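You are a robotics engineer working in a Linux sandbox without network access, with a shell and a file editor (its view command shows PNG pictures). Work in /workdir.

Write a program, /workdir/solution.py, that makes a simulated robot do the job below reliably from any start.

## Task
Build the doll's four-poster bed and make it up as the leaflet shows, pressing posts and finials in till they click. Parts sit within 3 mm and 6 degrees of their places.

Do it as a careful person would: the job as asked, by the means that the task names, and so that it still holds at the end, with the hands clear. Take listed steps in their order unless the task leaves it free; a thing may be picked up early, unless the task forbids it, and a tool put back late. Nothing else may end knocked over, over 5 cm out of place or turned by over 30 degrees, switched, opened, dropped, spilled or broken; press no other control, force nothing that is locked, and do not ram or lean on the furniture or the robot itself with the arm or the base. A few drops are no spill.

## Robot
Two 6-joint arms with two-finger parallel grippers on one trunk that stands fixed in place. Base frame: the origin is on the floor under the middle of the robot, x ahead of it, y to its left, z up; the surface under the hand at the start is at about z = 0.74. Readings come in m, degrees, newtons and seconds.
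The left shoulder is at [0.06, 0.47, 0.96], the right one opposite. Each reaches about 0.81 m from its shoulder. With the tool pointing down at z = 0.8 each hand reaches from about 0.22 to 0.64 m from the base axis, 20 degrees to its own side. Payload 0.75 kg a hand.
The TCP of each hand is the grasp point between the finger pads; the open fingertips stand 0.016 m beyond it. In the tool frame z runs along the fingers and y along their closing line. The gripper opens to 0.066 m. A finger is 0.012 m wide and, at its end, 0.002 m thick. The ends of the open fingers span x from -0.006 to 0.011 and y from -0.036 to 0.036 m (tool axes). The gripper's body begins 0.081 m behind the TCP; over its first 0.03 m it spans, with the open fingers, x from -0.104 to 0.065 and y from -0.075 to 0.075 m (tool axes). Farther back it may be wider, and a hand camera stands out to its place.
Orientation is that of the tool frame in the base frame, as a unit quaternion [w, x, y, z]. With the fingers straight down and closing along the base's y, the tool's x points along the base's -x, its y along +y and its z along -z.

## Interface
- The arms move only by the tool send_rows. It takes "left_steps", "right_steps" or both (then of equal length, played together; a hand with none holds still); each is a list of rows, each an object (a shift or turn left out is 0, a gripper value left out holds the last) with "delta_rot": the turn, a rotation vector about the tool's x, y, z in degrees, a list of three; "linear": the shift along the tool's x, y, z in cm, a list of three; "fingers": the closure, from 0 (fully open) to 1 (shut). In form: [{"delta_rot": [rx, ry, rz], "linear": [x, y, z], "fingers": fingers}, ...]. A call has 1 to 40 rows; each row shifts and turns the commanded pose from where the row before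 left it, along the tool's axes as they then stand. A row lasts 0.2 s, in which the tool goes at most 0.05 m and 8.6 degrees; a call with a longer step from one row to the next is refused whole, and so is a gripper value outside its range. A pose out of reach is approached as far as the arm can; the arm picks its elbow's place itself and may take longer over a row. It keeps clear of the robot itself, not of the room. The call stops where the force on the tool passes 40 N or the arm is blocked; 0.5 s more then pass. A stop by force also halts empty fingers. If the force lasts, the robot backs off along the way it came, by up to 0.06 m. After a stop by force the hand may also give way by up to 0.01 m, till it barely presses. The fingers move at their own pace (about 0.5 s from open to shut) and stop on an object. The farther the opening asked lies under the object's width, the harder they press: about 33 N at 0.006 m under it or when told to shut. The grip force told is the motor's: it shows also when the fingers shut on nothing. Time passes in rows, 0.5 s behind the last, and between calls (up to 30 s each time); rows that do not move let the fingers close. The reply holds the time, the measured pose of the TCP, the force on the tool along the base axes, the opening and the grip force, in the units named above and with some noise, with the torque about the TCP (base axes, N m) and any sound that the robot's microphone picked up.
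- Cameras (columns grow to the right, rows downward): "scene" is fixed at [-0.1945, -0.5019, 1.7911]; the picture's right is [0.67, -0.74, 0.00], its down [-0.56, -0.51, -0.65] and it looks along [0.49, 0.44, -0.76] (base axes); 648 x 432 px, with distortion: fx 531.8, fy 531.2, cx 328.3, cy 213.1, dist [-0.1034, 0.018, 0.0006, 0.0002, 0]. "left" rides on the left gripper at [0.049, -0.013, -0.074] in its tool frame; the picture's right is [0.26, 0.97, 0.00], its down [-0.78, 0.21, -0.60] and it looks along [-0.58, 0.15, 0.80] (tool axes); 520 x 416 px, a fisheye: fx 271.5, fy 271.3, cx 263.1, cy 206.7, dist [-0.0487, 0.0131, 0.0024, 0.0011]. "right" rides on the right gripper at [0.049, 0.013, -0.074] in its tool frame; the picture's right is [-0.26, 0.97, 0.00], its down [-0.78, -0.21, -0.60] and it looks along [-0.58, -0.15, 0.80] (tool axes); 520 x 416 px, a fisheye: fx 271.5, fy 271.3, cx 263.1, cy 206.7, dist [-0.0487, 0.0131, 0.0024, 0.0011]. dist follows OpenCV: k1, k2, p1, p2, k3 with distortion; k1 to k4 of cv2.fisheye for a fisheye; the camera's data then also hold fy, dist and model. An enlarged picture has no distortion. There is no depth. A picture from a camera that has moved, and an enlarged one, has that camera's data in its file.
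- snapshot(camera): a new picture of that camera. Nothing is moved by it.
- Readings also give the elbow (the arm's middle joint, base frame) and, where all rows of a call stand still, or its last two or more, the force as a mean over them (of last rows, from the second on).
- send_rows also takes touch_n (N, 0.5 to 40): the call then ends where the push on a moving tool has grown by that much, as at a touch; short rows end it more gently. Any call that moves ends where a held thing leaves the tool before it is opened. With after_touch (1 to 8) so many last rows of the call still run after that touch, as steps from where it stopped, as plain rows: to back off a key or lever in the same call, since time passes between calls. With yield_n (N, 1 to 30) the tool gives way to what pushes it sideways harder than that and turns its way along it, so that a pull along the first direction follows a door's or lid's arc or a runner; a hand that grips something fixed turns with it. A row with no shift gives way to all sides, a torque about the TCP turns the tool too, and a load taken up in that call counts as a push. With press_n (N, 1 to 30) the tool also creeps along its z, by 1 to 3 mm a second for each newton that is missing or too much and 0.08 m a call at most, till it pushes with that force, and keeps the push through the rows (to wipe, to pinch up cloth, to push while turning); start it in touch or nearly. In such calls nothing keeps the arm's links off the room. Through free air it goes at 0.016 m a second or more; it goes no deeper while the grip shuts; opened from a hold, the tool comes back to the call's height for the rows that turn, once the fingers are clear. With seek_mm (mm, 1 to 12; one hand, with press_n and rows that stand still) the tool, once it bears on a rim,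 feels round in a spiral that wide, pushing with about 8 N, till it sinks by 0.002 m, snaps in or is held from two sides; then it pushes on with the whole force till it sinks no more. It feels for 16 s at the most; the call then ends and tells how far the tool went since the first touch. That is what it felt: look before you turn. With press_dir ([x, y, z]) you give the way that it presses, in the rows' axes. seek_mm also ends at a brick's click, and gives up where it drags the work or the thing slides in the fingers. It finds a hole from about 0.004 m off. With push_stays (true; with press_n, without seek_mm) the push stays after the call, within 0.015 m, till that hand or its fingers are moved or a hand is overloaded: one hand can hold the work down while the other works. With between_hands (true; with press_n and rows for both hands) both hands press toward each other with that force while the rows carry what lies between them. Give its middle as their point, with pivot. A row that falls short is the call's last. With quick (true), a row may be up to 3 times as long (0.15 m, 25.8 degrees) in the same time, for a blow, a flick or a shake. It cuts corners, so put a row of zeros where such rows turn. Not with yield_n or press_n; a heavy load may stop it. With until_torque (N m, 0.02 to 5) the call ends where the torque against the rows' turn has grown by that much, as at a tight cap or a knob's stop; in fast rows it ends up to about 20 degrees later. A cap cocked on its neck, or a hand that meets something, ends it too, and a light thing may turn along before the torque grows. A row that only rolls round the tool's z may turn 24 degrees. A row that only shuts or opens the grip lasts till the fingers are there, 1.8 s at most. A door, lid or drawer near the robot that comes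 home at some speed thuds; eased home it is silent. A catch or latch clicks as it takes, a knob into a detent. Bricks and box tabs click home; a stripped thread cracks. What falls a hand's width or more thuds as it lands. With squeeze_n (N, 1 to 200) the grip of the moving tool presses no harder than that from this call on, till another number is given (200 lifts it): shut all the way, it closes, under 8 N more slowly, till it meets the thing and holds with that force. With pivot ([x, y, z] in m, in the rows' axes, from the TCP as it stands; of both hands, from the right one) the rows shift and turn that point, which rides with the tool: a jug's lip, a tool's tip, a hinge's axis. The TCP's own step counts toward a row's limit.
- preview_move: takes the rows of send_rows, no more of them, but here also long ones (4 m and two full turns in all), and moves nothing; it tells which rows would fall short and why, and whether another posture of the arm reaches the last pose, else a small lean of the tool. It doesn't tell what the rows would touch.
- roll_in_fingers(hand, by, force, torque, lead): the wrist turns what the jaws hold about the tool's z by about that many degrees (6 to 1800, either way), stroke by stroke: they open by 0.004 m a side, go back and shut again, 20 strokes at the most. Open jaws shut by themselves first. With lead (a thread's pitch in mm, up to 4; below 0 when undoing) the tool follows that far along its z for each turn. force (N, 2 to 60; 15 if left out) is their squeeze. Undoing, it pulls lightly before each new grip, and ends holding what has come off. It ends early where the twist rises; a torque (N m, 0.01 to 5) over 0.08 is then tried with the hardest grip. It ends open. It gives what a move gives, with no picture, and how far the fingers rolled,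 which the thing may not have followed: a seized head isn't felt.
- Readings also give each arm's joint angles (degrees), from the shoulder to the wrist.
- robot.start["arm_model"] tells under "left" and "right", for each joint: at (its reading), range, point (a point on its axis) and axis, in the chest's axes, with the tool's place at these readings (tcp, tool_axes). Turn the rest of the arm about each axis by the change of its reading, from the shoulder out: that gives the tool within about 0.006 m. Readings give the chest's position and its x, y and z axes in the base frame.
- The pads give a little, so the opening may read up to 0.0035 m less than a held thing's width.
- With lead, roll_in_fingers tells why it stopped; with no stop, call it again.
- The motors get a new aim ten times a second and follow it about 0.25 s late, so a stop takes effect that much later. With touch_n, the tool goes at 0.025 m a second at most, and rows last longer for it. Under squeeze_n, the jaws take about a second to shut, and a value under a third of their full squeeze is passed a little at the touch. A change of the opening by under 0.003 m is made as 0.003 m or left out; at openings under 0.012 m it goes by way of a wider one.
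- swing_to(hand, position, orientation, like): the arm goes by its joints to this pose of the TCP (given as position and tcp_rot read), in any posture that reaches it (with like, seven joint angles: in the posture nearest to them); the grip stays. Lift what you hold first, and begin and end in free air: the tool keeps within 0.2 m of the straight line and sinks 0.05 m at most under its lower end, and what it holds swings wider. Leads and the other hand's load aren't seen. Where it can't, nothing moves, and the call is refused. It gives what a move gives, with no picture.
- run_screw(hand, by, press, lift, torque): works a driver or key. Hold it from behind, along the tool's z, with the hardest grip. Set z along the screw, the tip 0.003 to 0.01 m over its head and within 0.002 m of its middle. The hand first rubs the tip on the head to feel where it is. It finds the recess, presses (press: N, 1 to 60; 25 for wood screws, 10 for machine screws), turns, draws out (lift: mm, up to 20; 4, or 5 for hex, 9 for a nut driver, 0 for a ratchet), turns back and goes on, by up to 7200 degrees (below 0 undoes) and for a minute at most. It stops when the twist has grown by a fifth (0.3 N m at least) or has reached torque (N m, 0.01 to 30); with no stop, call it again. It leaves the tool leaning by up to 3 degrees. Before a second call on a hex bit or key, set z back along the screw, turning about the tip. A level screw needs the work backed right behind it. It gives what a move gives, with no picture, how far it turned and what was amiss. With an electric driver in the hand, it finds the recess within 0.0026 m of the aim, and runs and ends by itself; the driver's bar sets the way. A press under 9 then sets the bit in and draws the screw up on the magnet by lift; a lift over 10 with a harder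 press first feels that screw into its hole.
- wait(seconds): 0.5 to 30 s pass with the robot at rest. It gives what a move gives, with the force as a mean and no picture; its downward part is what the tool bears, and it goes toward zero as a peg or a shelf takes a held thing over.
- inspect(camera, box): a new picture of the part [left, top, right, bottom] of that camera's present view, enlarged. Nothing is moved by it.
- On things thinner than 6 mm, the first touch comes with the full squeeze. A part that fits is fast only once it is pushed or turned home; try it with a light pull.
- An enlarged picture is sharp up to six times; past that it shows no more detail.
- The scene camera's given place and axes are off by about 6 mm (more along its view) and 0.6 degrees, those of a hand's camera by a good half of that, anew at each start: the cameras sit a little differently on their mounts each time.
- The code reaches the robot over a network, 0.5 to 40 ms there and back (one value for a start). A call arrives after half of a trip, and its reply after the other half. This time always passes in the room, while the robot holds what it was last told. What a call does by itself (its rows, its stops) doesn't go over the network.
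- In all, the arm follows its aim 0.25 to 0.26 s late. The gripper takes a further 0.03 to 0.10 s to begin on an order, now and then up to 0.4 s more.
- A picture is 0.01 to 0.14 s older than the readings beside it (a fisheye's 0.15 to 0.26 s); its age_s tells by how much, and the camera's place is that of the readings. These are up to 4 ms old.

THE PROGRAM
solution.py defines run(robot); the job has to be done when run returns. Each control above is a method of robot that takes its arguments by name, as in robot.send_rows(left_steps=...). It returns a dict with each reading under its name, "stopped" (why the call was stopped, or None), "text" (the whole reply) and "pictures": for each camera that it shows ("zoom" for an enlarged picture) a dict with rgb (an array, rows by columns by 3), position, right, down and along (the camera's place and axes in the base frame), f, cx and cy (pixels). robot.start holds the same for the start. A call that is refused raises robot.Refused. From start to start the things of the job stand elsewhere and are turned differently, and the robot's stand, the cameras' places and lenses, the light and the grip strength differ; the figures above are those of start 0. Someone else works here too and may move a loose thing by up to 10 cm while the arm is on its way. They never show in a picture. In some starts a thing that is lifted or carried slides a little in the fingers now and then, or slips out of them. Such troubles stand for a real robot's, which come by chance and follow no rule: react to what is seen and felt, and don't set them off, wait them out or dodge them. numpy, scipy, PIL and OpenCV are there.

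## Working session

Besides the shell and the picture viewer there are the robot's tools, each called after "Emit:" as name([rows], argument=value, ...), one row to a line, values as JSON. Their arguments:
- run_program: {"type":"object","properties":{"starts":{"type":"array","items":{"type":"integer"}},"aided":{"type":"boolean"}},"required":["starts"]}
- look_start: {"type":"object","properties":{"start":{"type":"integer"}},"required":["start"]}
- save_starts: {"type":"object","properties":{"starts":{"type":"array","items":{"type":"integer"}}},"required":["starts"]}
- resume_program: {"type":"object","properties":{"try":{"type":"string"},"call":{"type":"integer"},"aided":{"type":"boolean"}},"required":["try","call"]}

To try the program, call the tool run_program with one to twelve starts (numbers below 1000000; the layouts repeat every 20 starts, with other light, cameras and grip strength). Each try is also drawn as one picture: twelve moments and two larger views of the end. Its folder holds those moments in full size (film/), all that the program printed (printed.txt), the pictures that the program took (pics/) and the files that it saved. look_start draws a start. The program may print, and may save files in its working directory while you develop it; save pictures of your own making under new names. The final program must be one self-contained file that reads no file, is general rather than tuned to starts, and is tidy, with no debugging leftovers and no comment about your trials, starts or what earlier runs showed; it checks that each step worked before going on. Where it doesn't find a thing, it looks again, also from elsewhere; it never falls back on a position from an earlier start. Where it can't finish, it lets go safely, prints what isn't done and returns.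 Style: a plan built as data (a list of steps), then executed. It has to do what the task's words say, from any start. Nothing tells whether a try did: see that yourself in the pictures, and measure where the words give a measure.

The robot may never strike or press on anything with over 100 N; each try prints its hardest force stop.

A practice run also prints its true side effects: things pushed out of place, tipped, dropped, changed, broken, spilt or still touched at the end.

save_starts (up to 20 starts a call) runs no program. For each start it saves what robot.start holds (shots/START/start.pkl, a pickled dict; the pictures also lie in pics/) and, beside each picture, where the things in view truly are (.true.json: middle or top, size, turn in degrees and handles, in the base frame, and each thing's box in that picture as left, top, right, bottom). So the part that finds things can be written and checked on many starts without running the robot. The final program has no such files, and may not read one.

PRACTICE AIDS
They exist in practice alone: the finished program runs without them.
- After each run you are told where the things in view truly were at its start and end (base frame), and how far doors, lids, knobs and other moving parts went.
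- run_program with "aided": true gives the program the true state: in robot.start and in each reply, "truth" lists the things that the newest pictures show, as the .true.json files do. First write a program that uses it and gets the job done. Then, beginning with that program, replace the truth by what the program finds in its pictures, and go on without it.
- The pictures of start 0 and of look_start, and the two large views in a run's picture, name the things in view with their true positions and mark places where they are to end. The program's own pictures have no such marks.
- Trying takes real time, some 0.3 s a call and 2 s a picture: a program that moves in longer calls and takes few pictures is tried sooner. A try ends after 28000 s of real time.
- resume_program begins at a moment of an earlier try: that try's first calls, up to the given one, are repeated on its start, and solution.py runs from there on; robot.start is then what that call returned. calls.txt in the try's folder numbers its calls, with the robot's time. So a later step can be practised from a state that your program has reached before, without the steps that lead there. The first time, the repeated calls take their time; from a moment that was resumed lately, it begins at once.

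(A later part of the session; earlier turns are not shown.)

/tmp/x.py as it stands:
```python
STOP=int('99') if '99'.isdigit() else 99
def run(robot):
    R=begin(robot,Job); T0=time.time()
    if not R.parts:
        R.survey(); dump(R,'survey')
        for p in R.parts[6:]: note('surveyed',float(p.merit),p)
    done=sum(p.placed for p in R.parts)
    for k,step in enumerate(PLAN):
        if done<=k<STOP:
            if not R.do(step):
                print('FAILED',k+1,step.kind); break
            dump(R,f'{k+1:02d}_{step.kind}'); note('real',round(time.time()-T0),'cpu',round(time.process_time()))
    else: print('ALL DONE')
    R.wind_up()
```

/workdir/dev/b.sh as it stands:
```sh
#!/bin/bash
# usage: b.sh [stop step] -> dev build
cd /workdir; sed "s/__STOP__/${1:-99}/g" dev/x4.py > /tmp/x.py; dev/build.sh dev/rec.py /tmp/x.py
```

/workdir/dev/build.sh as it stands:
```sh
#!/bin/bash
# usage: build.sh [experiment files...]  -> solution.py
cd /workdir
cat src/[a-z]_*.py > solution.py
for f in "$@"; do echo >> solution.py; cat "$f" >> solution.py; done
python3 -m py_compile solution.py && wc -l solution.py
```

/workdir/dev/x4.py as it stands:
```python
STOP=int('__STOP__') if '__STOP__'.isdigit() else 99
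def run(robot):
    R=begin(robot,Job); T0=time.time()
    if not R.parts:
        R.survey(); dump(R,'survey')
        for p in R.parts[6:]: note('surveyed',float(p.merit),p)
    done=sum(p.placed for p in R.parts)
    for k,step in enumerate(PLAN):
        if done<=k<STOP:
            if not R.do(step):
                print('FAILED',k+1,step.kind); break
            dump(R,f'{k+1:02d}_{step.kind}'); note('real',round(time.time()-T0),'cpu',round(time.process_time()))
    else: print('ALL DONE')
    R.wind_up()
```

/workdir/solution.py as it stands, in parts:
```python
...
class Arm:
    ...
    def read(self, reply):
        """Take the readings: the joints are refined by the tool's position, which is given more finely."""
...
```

```bash
cd /workdir; cat src/f_arm.py; cat dev/rec.py
```

```text
# ---------------------------------------------------------------- an arm: what it reads, where it is, how it moves
class Trouble(Exception):
    """Something did not go as meant."""


class Offsets:
    """How the tool's true pose on the board follows from the joint readings; learnt from the pictures.

    The state holds five errors for each joint (fixed, by load, two by angle, and one that holds only
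    near the present posture), then nudges of the arm's foot and of the tool.
    """
    NEARBY = np.radians(0.2)

    def __init__(self, hand):
        self.hand, self.base = hand, np.eye(4)
        self.state, self.posture = np.zeros(42), np.zeros(6)
        joints = np.radians(np.r_[[2] * 6, 0, 0.12, 0.3, 0.4, 0.4, 0.1, [0.3] * 12])
        self.covariance = block_diag(np.diag(joints ** 2), np.eye(6) * self.NEARBY ** 2,
                                     spread((12, 12, 6), (0.3, 0.3, 1)), spread(0.5, 0.4))

    def fading(self, q):
        return np.r_[np.ones(24), np.full(6, np.exp(-norm(q - self.posture) / np.radians(40))), np.ones(12)]

    def terms(self, q):
        return np.hstack([np.diag(t) for t in (np.ones(6), gravity_torques(self.hand, q), np.sin(q), np.cos(q), np.ones(6))])

    def foot(self):
        shoulder = frame(SHOULDERS[self.hand])
        return self.base @ nudged(shoulder, self.state[30:36]) @ inv(shoulder)

    def joint_errors(self, q):
        return self.terms(q) @ (self.state * self.fading(q))[:30]

    def pose(self, q):
        return self.foot() @ tool_pose(self.hand, q + self.joint_errors(q)) @ nudged(np.eye(4), self.state[36:])

    def rough_joints(self, T):
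        return joints_for(self.hand, inv(self.foot()) @ T @ inv(nudged(np.eye(4), self.state[36:])))

    def joints(self, T):
        q = rough = self.rough_joints(T)
        for _ in range(3):
            q = rough - self.joint_errors(q)
        return q

    def linearised(self, q):
        T, fading = tool_pose(self.hand, q), self.fading(q)
        lever = np.eye(6)
        lever[:3, 3:] = np.cross(np.eye(3), T[:3, 3] - SHOULDERS[self.hand]).T
        effect = np.c_[jacobian(self.hand, q) @ self.terms(q), lever, block_diag(T[:3, :3], T[:3, :3])]
        effect = block_diag(self.base[:3, :3], self.base[:3, :3]) @ effect
        return effect, self.covariance * np.outer(fading, fading) + np.diag((1 - fading ** 2) * self.NEARBY ** 2)

    def doubt(self, q):
        """The covariance of the pose at these readings."""
        effect, covariance = self.linearised(q)
        return effect @ covariance @ effect.T + spread(0.15, 0.03)

    def learn(self, q, pose, doubt):
        """Take in that the pictures narrowed the pose at these readings to this, with that covariance."""
        prior = self.doubt(q)
        effect, covariance = self.linearised(q)
        gain = covariance @ effect.T @ np.linalg.inv(prior)
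        self.state, self.posture = self.state * self.fading(q), q
        for _ in range(2):
            self.state = self.state + gain @ gap(self.pose(q), pose)
        self.covariance = covariance - gain @ (prior - doubt) @ gain.T * 0.98


class Lead:
    """How far each joint's command has to lie ahead of it, against sag and friction; learnt while moving."""
    SAG, FRICTION = np.radians([[0, 0.16, 0.15, 0.15, 0.15, 0], [0.35, 0.67, 0.48, 0.17, 0.15, 0.27]])

    def __init__(self, hand):
        self.hand, self.state = hand, np.r_[np.zeros(6), self.SAG, self.FRICTION]
        self.covariance = np.diag(np.radians(np.repeat([0.1, 0.06, 0.1], 6)) ** 2)

    def terms(self, q, way):
        return np.c_[np.eye(6), np.diag(-gravity_torques(self.hand, q)), np.diag(way + np.zeros(6))]

    def at(self, q, way):
        return self.terms(q, way) @ self.state

    def scatter(self, q):
        """The covariance with which the joints take a new command."""
        to_joints = np.linalg.inv(jacobian(self.hand, q))
        return to_joints @ spread(0.33, 0.14) @ to_joints.T + np.radians(0.03) ** 2 * np.eye(6)

    def learn(self, q, aim, way, travel):
        drift = np.radians(np.repeat([0.01 + 0.08 * min(travel, 1), 0, 0.005 + 0.03 * min(travel, 1)], 6))
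        self.covariance += np.diag(drift ** 2)
        moved = way != 0
        terms = self.terms(q, way)[moved]
        gain = self.covariance @ terms.T @ np.linalg.inv(terms @ self.covariance @ terms.T + self.scatter(q)[moved][:, moved])
        self.state += gain @ np.clip((aim - q)[moved] - terms @ self.state, *np.radians([-0.6, 0.6]))
        self.covariance -= gain @ terms @ self.covariance
        self.state[12:] = np.clip(self.state[12:], np.radians(0.05), self.FRICTION + np.radians(0.4))


class Arm:
    STIFFNESS = np.degrees([3.0, 4.6, 4.0, 1.0, 1.9, 0.5])
    DRAWS = np.random.default_rng(0).standard_normal((100, 6))

    def __init__(self, robot, hand):
        self.robot, self.hand, self.side = robot, hand, 1 if hand == "left" else -1
        self.signs = np.where(AXES[:, 2] == 1, -self.side, 1)
        self.offsets, self.lead = Offsets(hand), Lead(hand)
        self.tool = Body(palm_solids(hand))
        self.camera = Body(local=camera_mount(hand), parent=self.tool)
        self.whole, self.mat_tone = View(robot.start["pictures"][hand], self.camera), None
        self.tips = [Body(FINGERS[side][:1], parent=self.tool) for side in SIDES]
        roots = [Body(FINGERS[side][1:], parent=tip) for side, tip in zip(SIDES, self.tips)]
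        self.bodies = [self.tool, *self.tips, *roots]
        self.other, self.aim, self.clicked, self.shunned, self.goal = None, None, False, [], None
        self.held, self.hold, self.hold_opening = None, None, 0
        self.read(robot.start)

    def read(self, reply):
        """Take the readings: the joints are refined by the tool's position, which is given more finely."""
        q = np.radians(np.delete(reply[self.hand + "_joint angles"], 2)) * self.signs
        miss = reply[self.hand + "_position"] - tool_pose(self.hand, q)[:3, 3]
        J = jacobian(self.hand, q)[:3]
        self.q = q + J.T @ np.linalg.solve(J @ J.T + 0.1 ** 2 * np.eye(3), miss)
        self.opening = reply[self.hand + "_width"]
        self.update()

    def update(self):
        self.tool.local = self.offsets.pose(self.q)
        for side, tip in zip(SIDES, self.tips):
            tip.local = frame(side * self.opening / 2 * Y)

    def call(self, control, **arguments):
        try:
            reply = control(**arguments)
        except self.robot.Refused as refusal:
            self.aim = None
            raise Trouble(f"the {self.hand} arm refused: {refusal}") from None
        self.read(reply)
        self.other.read(reply)
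        self.clicked |= any(sound in str(reply.get("heard")) for sound in ("click", "snap"))
        for arm in (self, self.other):
            if arm.held and arm.opening < 0.4 * arm.hold_opening:
                part = arm.release()
                part.lose()
                raise Trouble(f"the {part.kind} has slipped out of the fingers")
        return reply

    def release(self):
        part, self.held = self.held, None
        part.local, part.parent = part.pose, None
        return part

    def reluctance(self, q):
        """A cost for joint angles near those that have led to trouble."""
        return np.nan_to_num(sum(3 * np.exp(-(norm(q - bad) / 0.5) ** 2) for bad in self.shunned))

    @property
    def pose(self):
        return self.tool.local

    def doubt(self):
        return self.offsets.doubt(self.q)

    def learn(self, doubt):
        self.offsets.learn(self.q, self.pose, doubt)
        self.update()

    def limbs(self, q):
        frames = self.offsets.foot() @ link_frames(self.hand, q + self.offsets.joint_errors(q))
        return [Body(solids, frames[j]) for j, solids in LIMB_SOLIDS.items()]

    def figure(self, q):
        """The bodies of the arm and of what it holds, as they would stand at these joint angles."""
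        T = self.offsets.pose(q)
        bodies = hand_figure(self.hand, T, self.opening) + self.limbs(q)
        return bodies + [Body(self.held.solids, T @ self.held.local)] if self.held else bodies

    def take_command(self):
        """Set the command to where the arm stands, so that it is known again."""
        self.aim = self.q + self.lead.at(self.q, 0)
        T = tool_pose(self.hand, self.aim)
        x, y, z, w = Rotation.from_matrix(T[:3, :3]).as_quat().tolist()
        self.call(self.robot.swing_to, hand=self.hand, position=T[:3, 3].tolist(), orientation=[w, x, y, z],
                  like=np.insert(np.degrees(self.aim) * self.signs, 2, 0).tolist())

    def send(self, aims, rest=1):
        """Take the command through these joint angles, a row for each, or more where they lie far apart."""
        rows = []
        if self.aim is None:
            self.take_command()
        last = self.aim
        for aim in np.clip(aims, *RANGES.T):
            for count in itertools.count(1):
                poses = [tool_pose(self.hand, q) for q in np.linspace(last, aim, count + 1)]
                steps = [inv(A) @ B for A, B in zip(poses, poses[1:])]
                if all(norm(D[:3, 3]) < 0.048 and norm(rotvec(D)) < np.radians(8.4) for D in steps):
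                    break
            rows += [{"linear": (100 * D[:3, 3]).tolist(), "delta_rot": np.degrees(rotvec(D)).tolist()} for D in steps]
            last = aim
        rows += [{} for _ in range(rest)]
        self.aim = None
        for start in range(0, len(rows), 40):
            reply = self.call(self.robot.send_rows, **{self.hand + "_steps": rows[start:start + 40]})
            if reply["stopped"] or "out of reach" in reply["text"]:
                self.take_command()
                raise Trouble(f"the {self.hand} arm stopped: {reply['stopped'] or 'out of reach'}")
        self.aim = last

    def follow(self, path, free=True):
        """Move the joints through these angles. Moves in free air teach the lead."""
        start, anchor, way, aims = self.q, self.q, np.zeros(6), []
        for q in path:
            going = np.abs(q - anchor) > np.radians(0.03)
            way, anchor = np.where(going, np.sign(q - anchor), way), np.where(going, q, anchor)
            aims.append(q + self.lead.at(q, way))
        self.send(aims)
        if free:
            self.lead.learn(self.q, self.aim, way, norm(self.q - start))

    def straight(self, T, step):
        """Joint angles along the straight way to a pose on the board."""
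        way = gap(self.pose, T)
        count = int(max(norm(way[:3]), 0.2 * norm(way[3:])) / step) + 1
        path = np.array([self.offsets.joints(nudged(self.pose, way * k / count)) for k in range(1, count + 1)])
        if slack(path).min() < -3:
            raise Trouble(f"the {self.hand} arm cannot reach there")
        return path

    def move(self, T, step=8 * MM, free=True):
        self.follow(self.straight(T, step), free)

    def jacobian_at(self, point):
        """How the joints move a point of the tool (in its frame), in the board's axes."""
        J = jacobian(self.hand, self.q + self.offsets.joint_errors(self.q))
        J = block_diag(self.offsets.base[:3, :3], self.offsets.base[:3, :3]) @ J
        J[:3] += np.cross(J[3:].T, self.pose[:3, :3] @ point).T
        return J

    def settle(self, T, point, size, within, tries=6):
        """Bring a point of the tool (in its frame) to where it lies in pose T; gives the miss that is left.

        A turn counts as the shift that it gives at this size, and height counts less than the level directions.
        Of all sets of joints, that one is moved which friction and scatter leave the best chance.
        """
        weights, least = np.array([1, 1, 0.4, size, size, size]), np.inf
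        for attempt in range(tries + 1):
            miss = weights * gap(self.pose @ frame(point), T @ frame(point))
            least = min(least, norm(miss))
            if attempt == 3 and least > 3.5 * MM:
                raise Trouble(f"something is in the {self.hand} hand's way")
            if norm(miss) < within or attempt == tries:
                return norm(miss)
            J = weights[:, None] * self.jacobian_at(point)
            noise = self.DRAWS @ np.linalg.cholesky(self.lead.scatter(self.q) + np.radians(0.04) ** 2 * np.eye(6)).T
            play, options = self.lead.state[12:], []
            for use, share in itertools.product(list(itertools.product((0, 1), repeat=6))[1:], (0.6, 1)):
                A = J * use
                step = share * np.linalg.solve(A.T @ A + 0.015 ** 2 * np.eye(6), A.T @ miss)
                command = step + np.sign(step) * (np.abs(step) > np.radians(0.03)) * play + noise
                options.append((norm(miss - (command - np.clip(command, -play, play)) @ J.T).mean(), step))
            self.follow([self.q + min(options, key=lambda option: option[0])[1]])

    def press(self, T, point, force):
        """Bear on pose T, so that a point of the tool (in its frame) pushes with this force."""
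        q = self.offsets.joints(T)
        if slack(q) < -3:
            raise Trouble(f"the {self.hand} arm cannot press there")
        aim = q + self.lead.at(q, 0) + self.jacobian_at(point)[:3].T @ force / self.STIFFNESS
        count = int(norm(self.jacobian_at(point)[:3] @ (aim - self.aim)) / (3 * MM)) + 1
        self.send(np.linspace(self.aim, aim, count + 1)[1:], rest=3)

    def relax(self):
        """Take the load off, staying where the arm is."""
        self.send([self.q + self.lead.at(self.q, 0)], rest=2)

    def grip(self, opening, squeeze=200):
        rows = [{"fingers": float(np.clip(1 - opening / FULL_OPENING, 0, 1))}]
        self.call(self.robot.send_rows, **{self.hand + "_steps": rows}, squeeze_n=squeeze)

    def picture(self, box=None):
        if box is None:
            reply = self.robot.snapshot(camera=self.hand)
        else:
            reply = self.robot.inspect(camera=self.hand, box=[int(edge) for edge in box])
        return View(next(iter(reply["pictures"].values())), self.camera)

    def close_up(self, points, margin=10):
        """A picture that is enlarged round these points of the board."""
        size = self.whole.size
        pixels = np.clip(self.whole.project(points), 0, size)
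        half = np.clip(np.ptp(pixels, axis=0) / 2 + margin, 40, 170)
        half = np.maximum(half, 0.7 * half.max())
        middle = np.clip((pixels.min(0) + pixels.max(0)) / 2, half, size - half)
        return self.picture(np.r_[middle - half, middle + half])
# dev only: records every call and reply
import pickle,time
np.set_printoptions(precision=2,suppress=True,linewidth=200)
LOGF=open('log.txt','w') if __import__('os').getcwd()!='/workdir' else None
class Recorder:
    def __init__(s,robot):
        s.robot=robot; s.start=robot.start; s.Refused=robot.Refused; s.f=open('calls.pkl','wb'); s.n=0; s.truth=robot.start.get('truth'); s.time=0; s.last=robot.start
        pickle.dump(('start',{},robot.start),s.f)
    def __getattr__(s,name):
        def call(**k):
            try: r=getattr(s.robot,name)(**k)
            except s.Refused as e: pickle.dump((name,k,str(e)),s.f); s.f.flush(); print('REFUSED',name,e); raise
            s.n+=1; pickle.dump((name,k,r),s.f); s.f.flush()
            if r.get('truth'): s.truth=r['truth']
            if 'time' in r: s.time=r['time']; s.last=r
            extra=[l for l in r['text'].split('\n') if not l.startswith(('time','left_','right_','chest','left joints','right joints'))]
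            if extra and name not in('snapshot','inspect'): print(f'  [{s.n} {s.time}]',' | '.join(extra)[:200],file=LOGF)
            return r
        return call
def fmt(g): return f'{(g[:3]*1e3).round(1)} {np.degrees(g[3:]).round(2)}'
KINDNAME={'bed frame':'bed','linen trundle':'trundle','striped mattress':'mattress','patchwork quilt':'quilt','bed pillow':'pillow','canopy frame':'canopy','brass finial':'finial','bed post':'post','headboard':'headboard','footboard':'footboard'}
DEV={}
def vs_truth(part):
    tr=DEV['robot'].truth or []
    b=[t for t in tr if 'grey' in t['name']]
    if b: DEV['O']=np.array([*b[0]['centre'][:2],.749])
    L=[t for t in tr if KINDNAME.get(t['name'])==part.kind]; R=part.pose[:3,:3]
    s=f"{part.kind}@{(part.centre*1e3).round(1)} yaw{np.degrees(np.arctan2(R[1,0],R[0,0])):.1f} tilt{angle(R[:,2],Z):.1f}"
    if L and 'O' in DEV:
        t=min(L,key=lambda t:norm(np.array(t['centre'])-DEV['O']-part.centre))
        s+=f" (true {((np.array(t['centre'])-DEV['O'])*1e3).round().astype(int)} {t['yaw']+90:.0f} {t['tilt']})"
    return s
def note(*a):
    print(f"[{DEV['robot'].n+DEV.get('n0',0)} {DEV['robot'].time:.0f}]",*(vs_truth(x) if isinstance(x,Part) else (f'{x*1e3:.1f}mm' if abs(x)<.07 else f'{x:.2f}') if isinstance(x,float) else x for x in a),flush=True,file=LOGF)
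def dump(R,tag,**extra):
    n=DEV['robot'].n+DEV.get('n0',0)
    D=dict(n=n,extra=extra,tag=tag,key=[DEV['robot'].last[h+'_position'] for h in HANDS],t=DEV['robot'].time,O=DEV.get('O'),arms=[dict(o=dict(a.offsets.__dict__),l=dict(a.lead.__dict__),cam=a.camera.local,tone=a.mat_tone,aim=a.aim,held=R.parts.index(a.held) if a.held else None,hold=(a.hold,a.hold_opening,a.clicked)) for a in R.arms],
      bed=(R.bed.local,R.bed.doubt),parts=[{k:v for k,v in p.__dict__.items() if k not in('parent','solids','corners','middle')} for p in R.parts],start=DEV['start'])
    pickle.dump(D,open(f'state_{tag}.pkl','wb')); print('DUMP',tag,'call',n,flush=True,file=LOGF)
def begin(robot,cls,state=None):
    robot=DEV['robot']=Recorder(robot); DEV['start']=robot.start
    import glob
    if robot.start['time']==0: DEV['R']=cls(robot); return DEV['R']
    key=[robot.start[h+'_position'] for h in HANDS]
    if not state:
        L=[(norm(np.ravel(pickle.load(open(f,'rb')).get('key',9))-np.ravel(key))+abs(pickle.load(open(f,'rb')).get('t',-9)-robot.start['time']),f) for f in sorted(glob.glob('/workdir/runs/*/state_*.pkl'))[-200:]]
        state=min(L)[1]; print('resuming',state,round(min(L)[0],3))
    D=pickle.load(open(state,'rb')); now=robot.start; DEV['start']=robot.start=D['start']; DEV['n0']=D['n']; DEV['tag']=D.get('tag'); DEV['extra']=D.get('extra')
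    if D['O'] is not None: DEV['O']=D['O']
    R=cls(robot); R.parts=[Part(d['kind']) for d in D['parts']]
    for p,d in zip(R.parts,D['parts']): p.__dict__.update(d); p.parent=R.bed if p.placed else None
    if 'bed' in D: R.bed.local,R.bed.doubt=D['bed']
    DEV['R']=R
    for a,d in zip(R.arms,D['arms']):
        a.offsets.__dict__.update(d['o']); a.lead.__dict__.update(d['l']); a.camera.local=d['cam']; a.mat_tone=d['tone']; a.aim=d['aim']; a.hold,a.hold_opening,a.clicked=d.get('hold',(None,0,False))
        if d['held'] is not None: a.held=R.parts[d['held']]; a.held.parent=a.tool
    R.arms[0].call(robot.wait,seconds=.5)
    return R
def sketch(views,bodies,fitted):
    if 'robot' not in DEV or not DEV.get('draw',True): return
    ims=[]
    for v in views:
        im=v.rgb.astype(np.uint8).copy(); P,u,n,m,o=outline(v,bodies,fitted,7)
        if len(P):
            off,s=find_edges(v,u,n,m,4)
            for j,x in enumerate(u): cv2.circle(im,tuple((x*16).astype(int)),14,(0,255,0) if abs(off[j])<1.6 and s[j]>.12 else (255,0,255),-1,cv2.LINE_AA,4)
        ims.append(cv2.resize(im,(520,520)))
    cv2.imwrite(f"fit_{DEV['robot'].n+DEV.get('n0',0):04d}.jpg",np.hstack(ims)[...,::-1])
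_fit,_best_fit=fit,best_fit
def fit(views,bodies,fitted,unknowns,reaches):
    r=_fit(views,bodies,fitted,unknowns,reaches)
    if len(unknowns)>2: sketch(views,bodies,fitted)
    return r
def best_fit(views,bodies,part,starts,reaches):
    r=_best_fit(views,bodies,part,starts,reaches)
    if reaches!=(1.5,1,.6,.35): sketch(views,[b for b in bodies if b is not part]+[part],[part])
    if __import__('sys')._getframe(1).f_code.co_name=='examine': snap('examine',views,part)
    return r
_vi=View.__init__
def _init(s,p,c): _vi(s,p,c); s.call=DEV['robot'].n if 'robot' in DEV else 0
View.__init__=_init
def snap(tag,views,part):
    R=DEV['R']
    with open('harvest.pkl','ab') as f: pickle.dump(dict(tag=tag,n=DEV['robot'].n,views=[dict(call=v.call,cam=v.camera.pose,mat=v.mat,hand=[a.hand for a in R.arms if a.camera is v.camera]) for v in views],part=R.parts.index(part) if part in R.parts else None,
        parts=[(p.kind,p.pose,p.placed,p.carried) for p in R.parts],bed=R.bed.pose,arms=[(a.hand,a.pose,a.opening) for a in R.arms],truth=DEV['robot'].truth,O=DEV.get('O')),f)
_locate=Room.locate
def _loc(s,views,parts=(),reaches=CLOSELY):
    r=_locate(s,views,parts,reaches); snap(__import__('sys')._getframe(2).f_code.co_name,views,parts[0] if parts else None); return r
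Room.locate=_loc
def force(a): return np.round(DEV['robot'].last[a.hand+'_ft_force'],1)
```

```bash
cd /workdir; dev/b.sh; wc solution.py; python3 -c "import ast;ast.parse(open('solution.py').read())"
```

```text
2245 solution.py
  2245  14079 116221 solution.py
```

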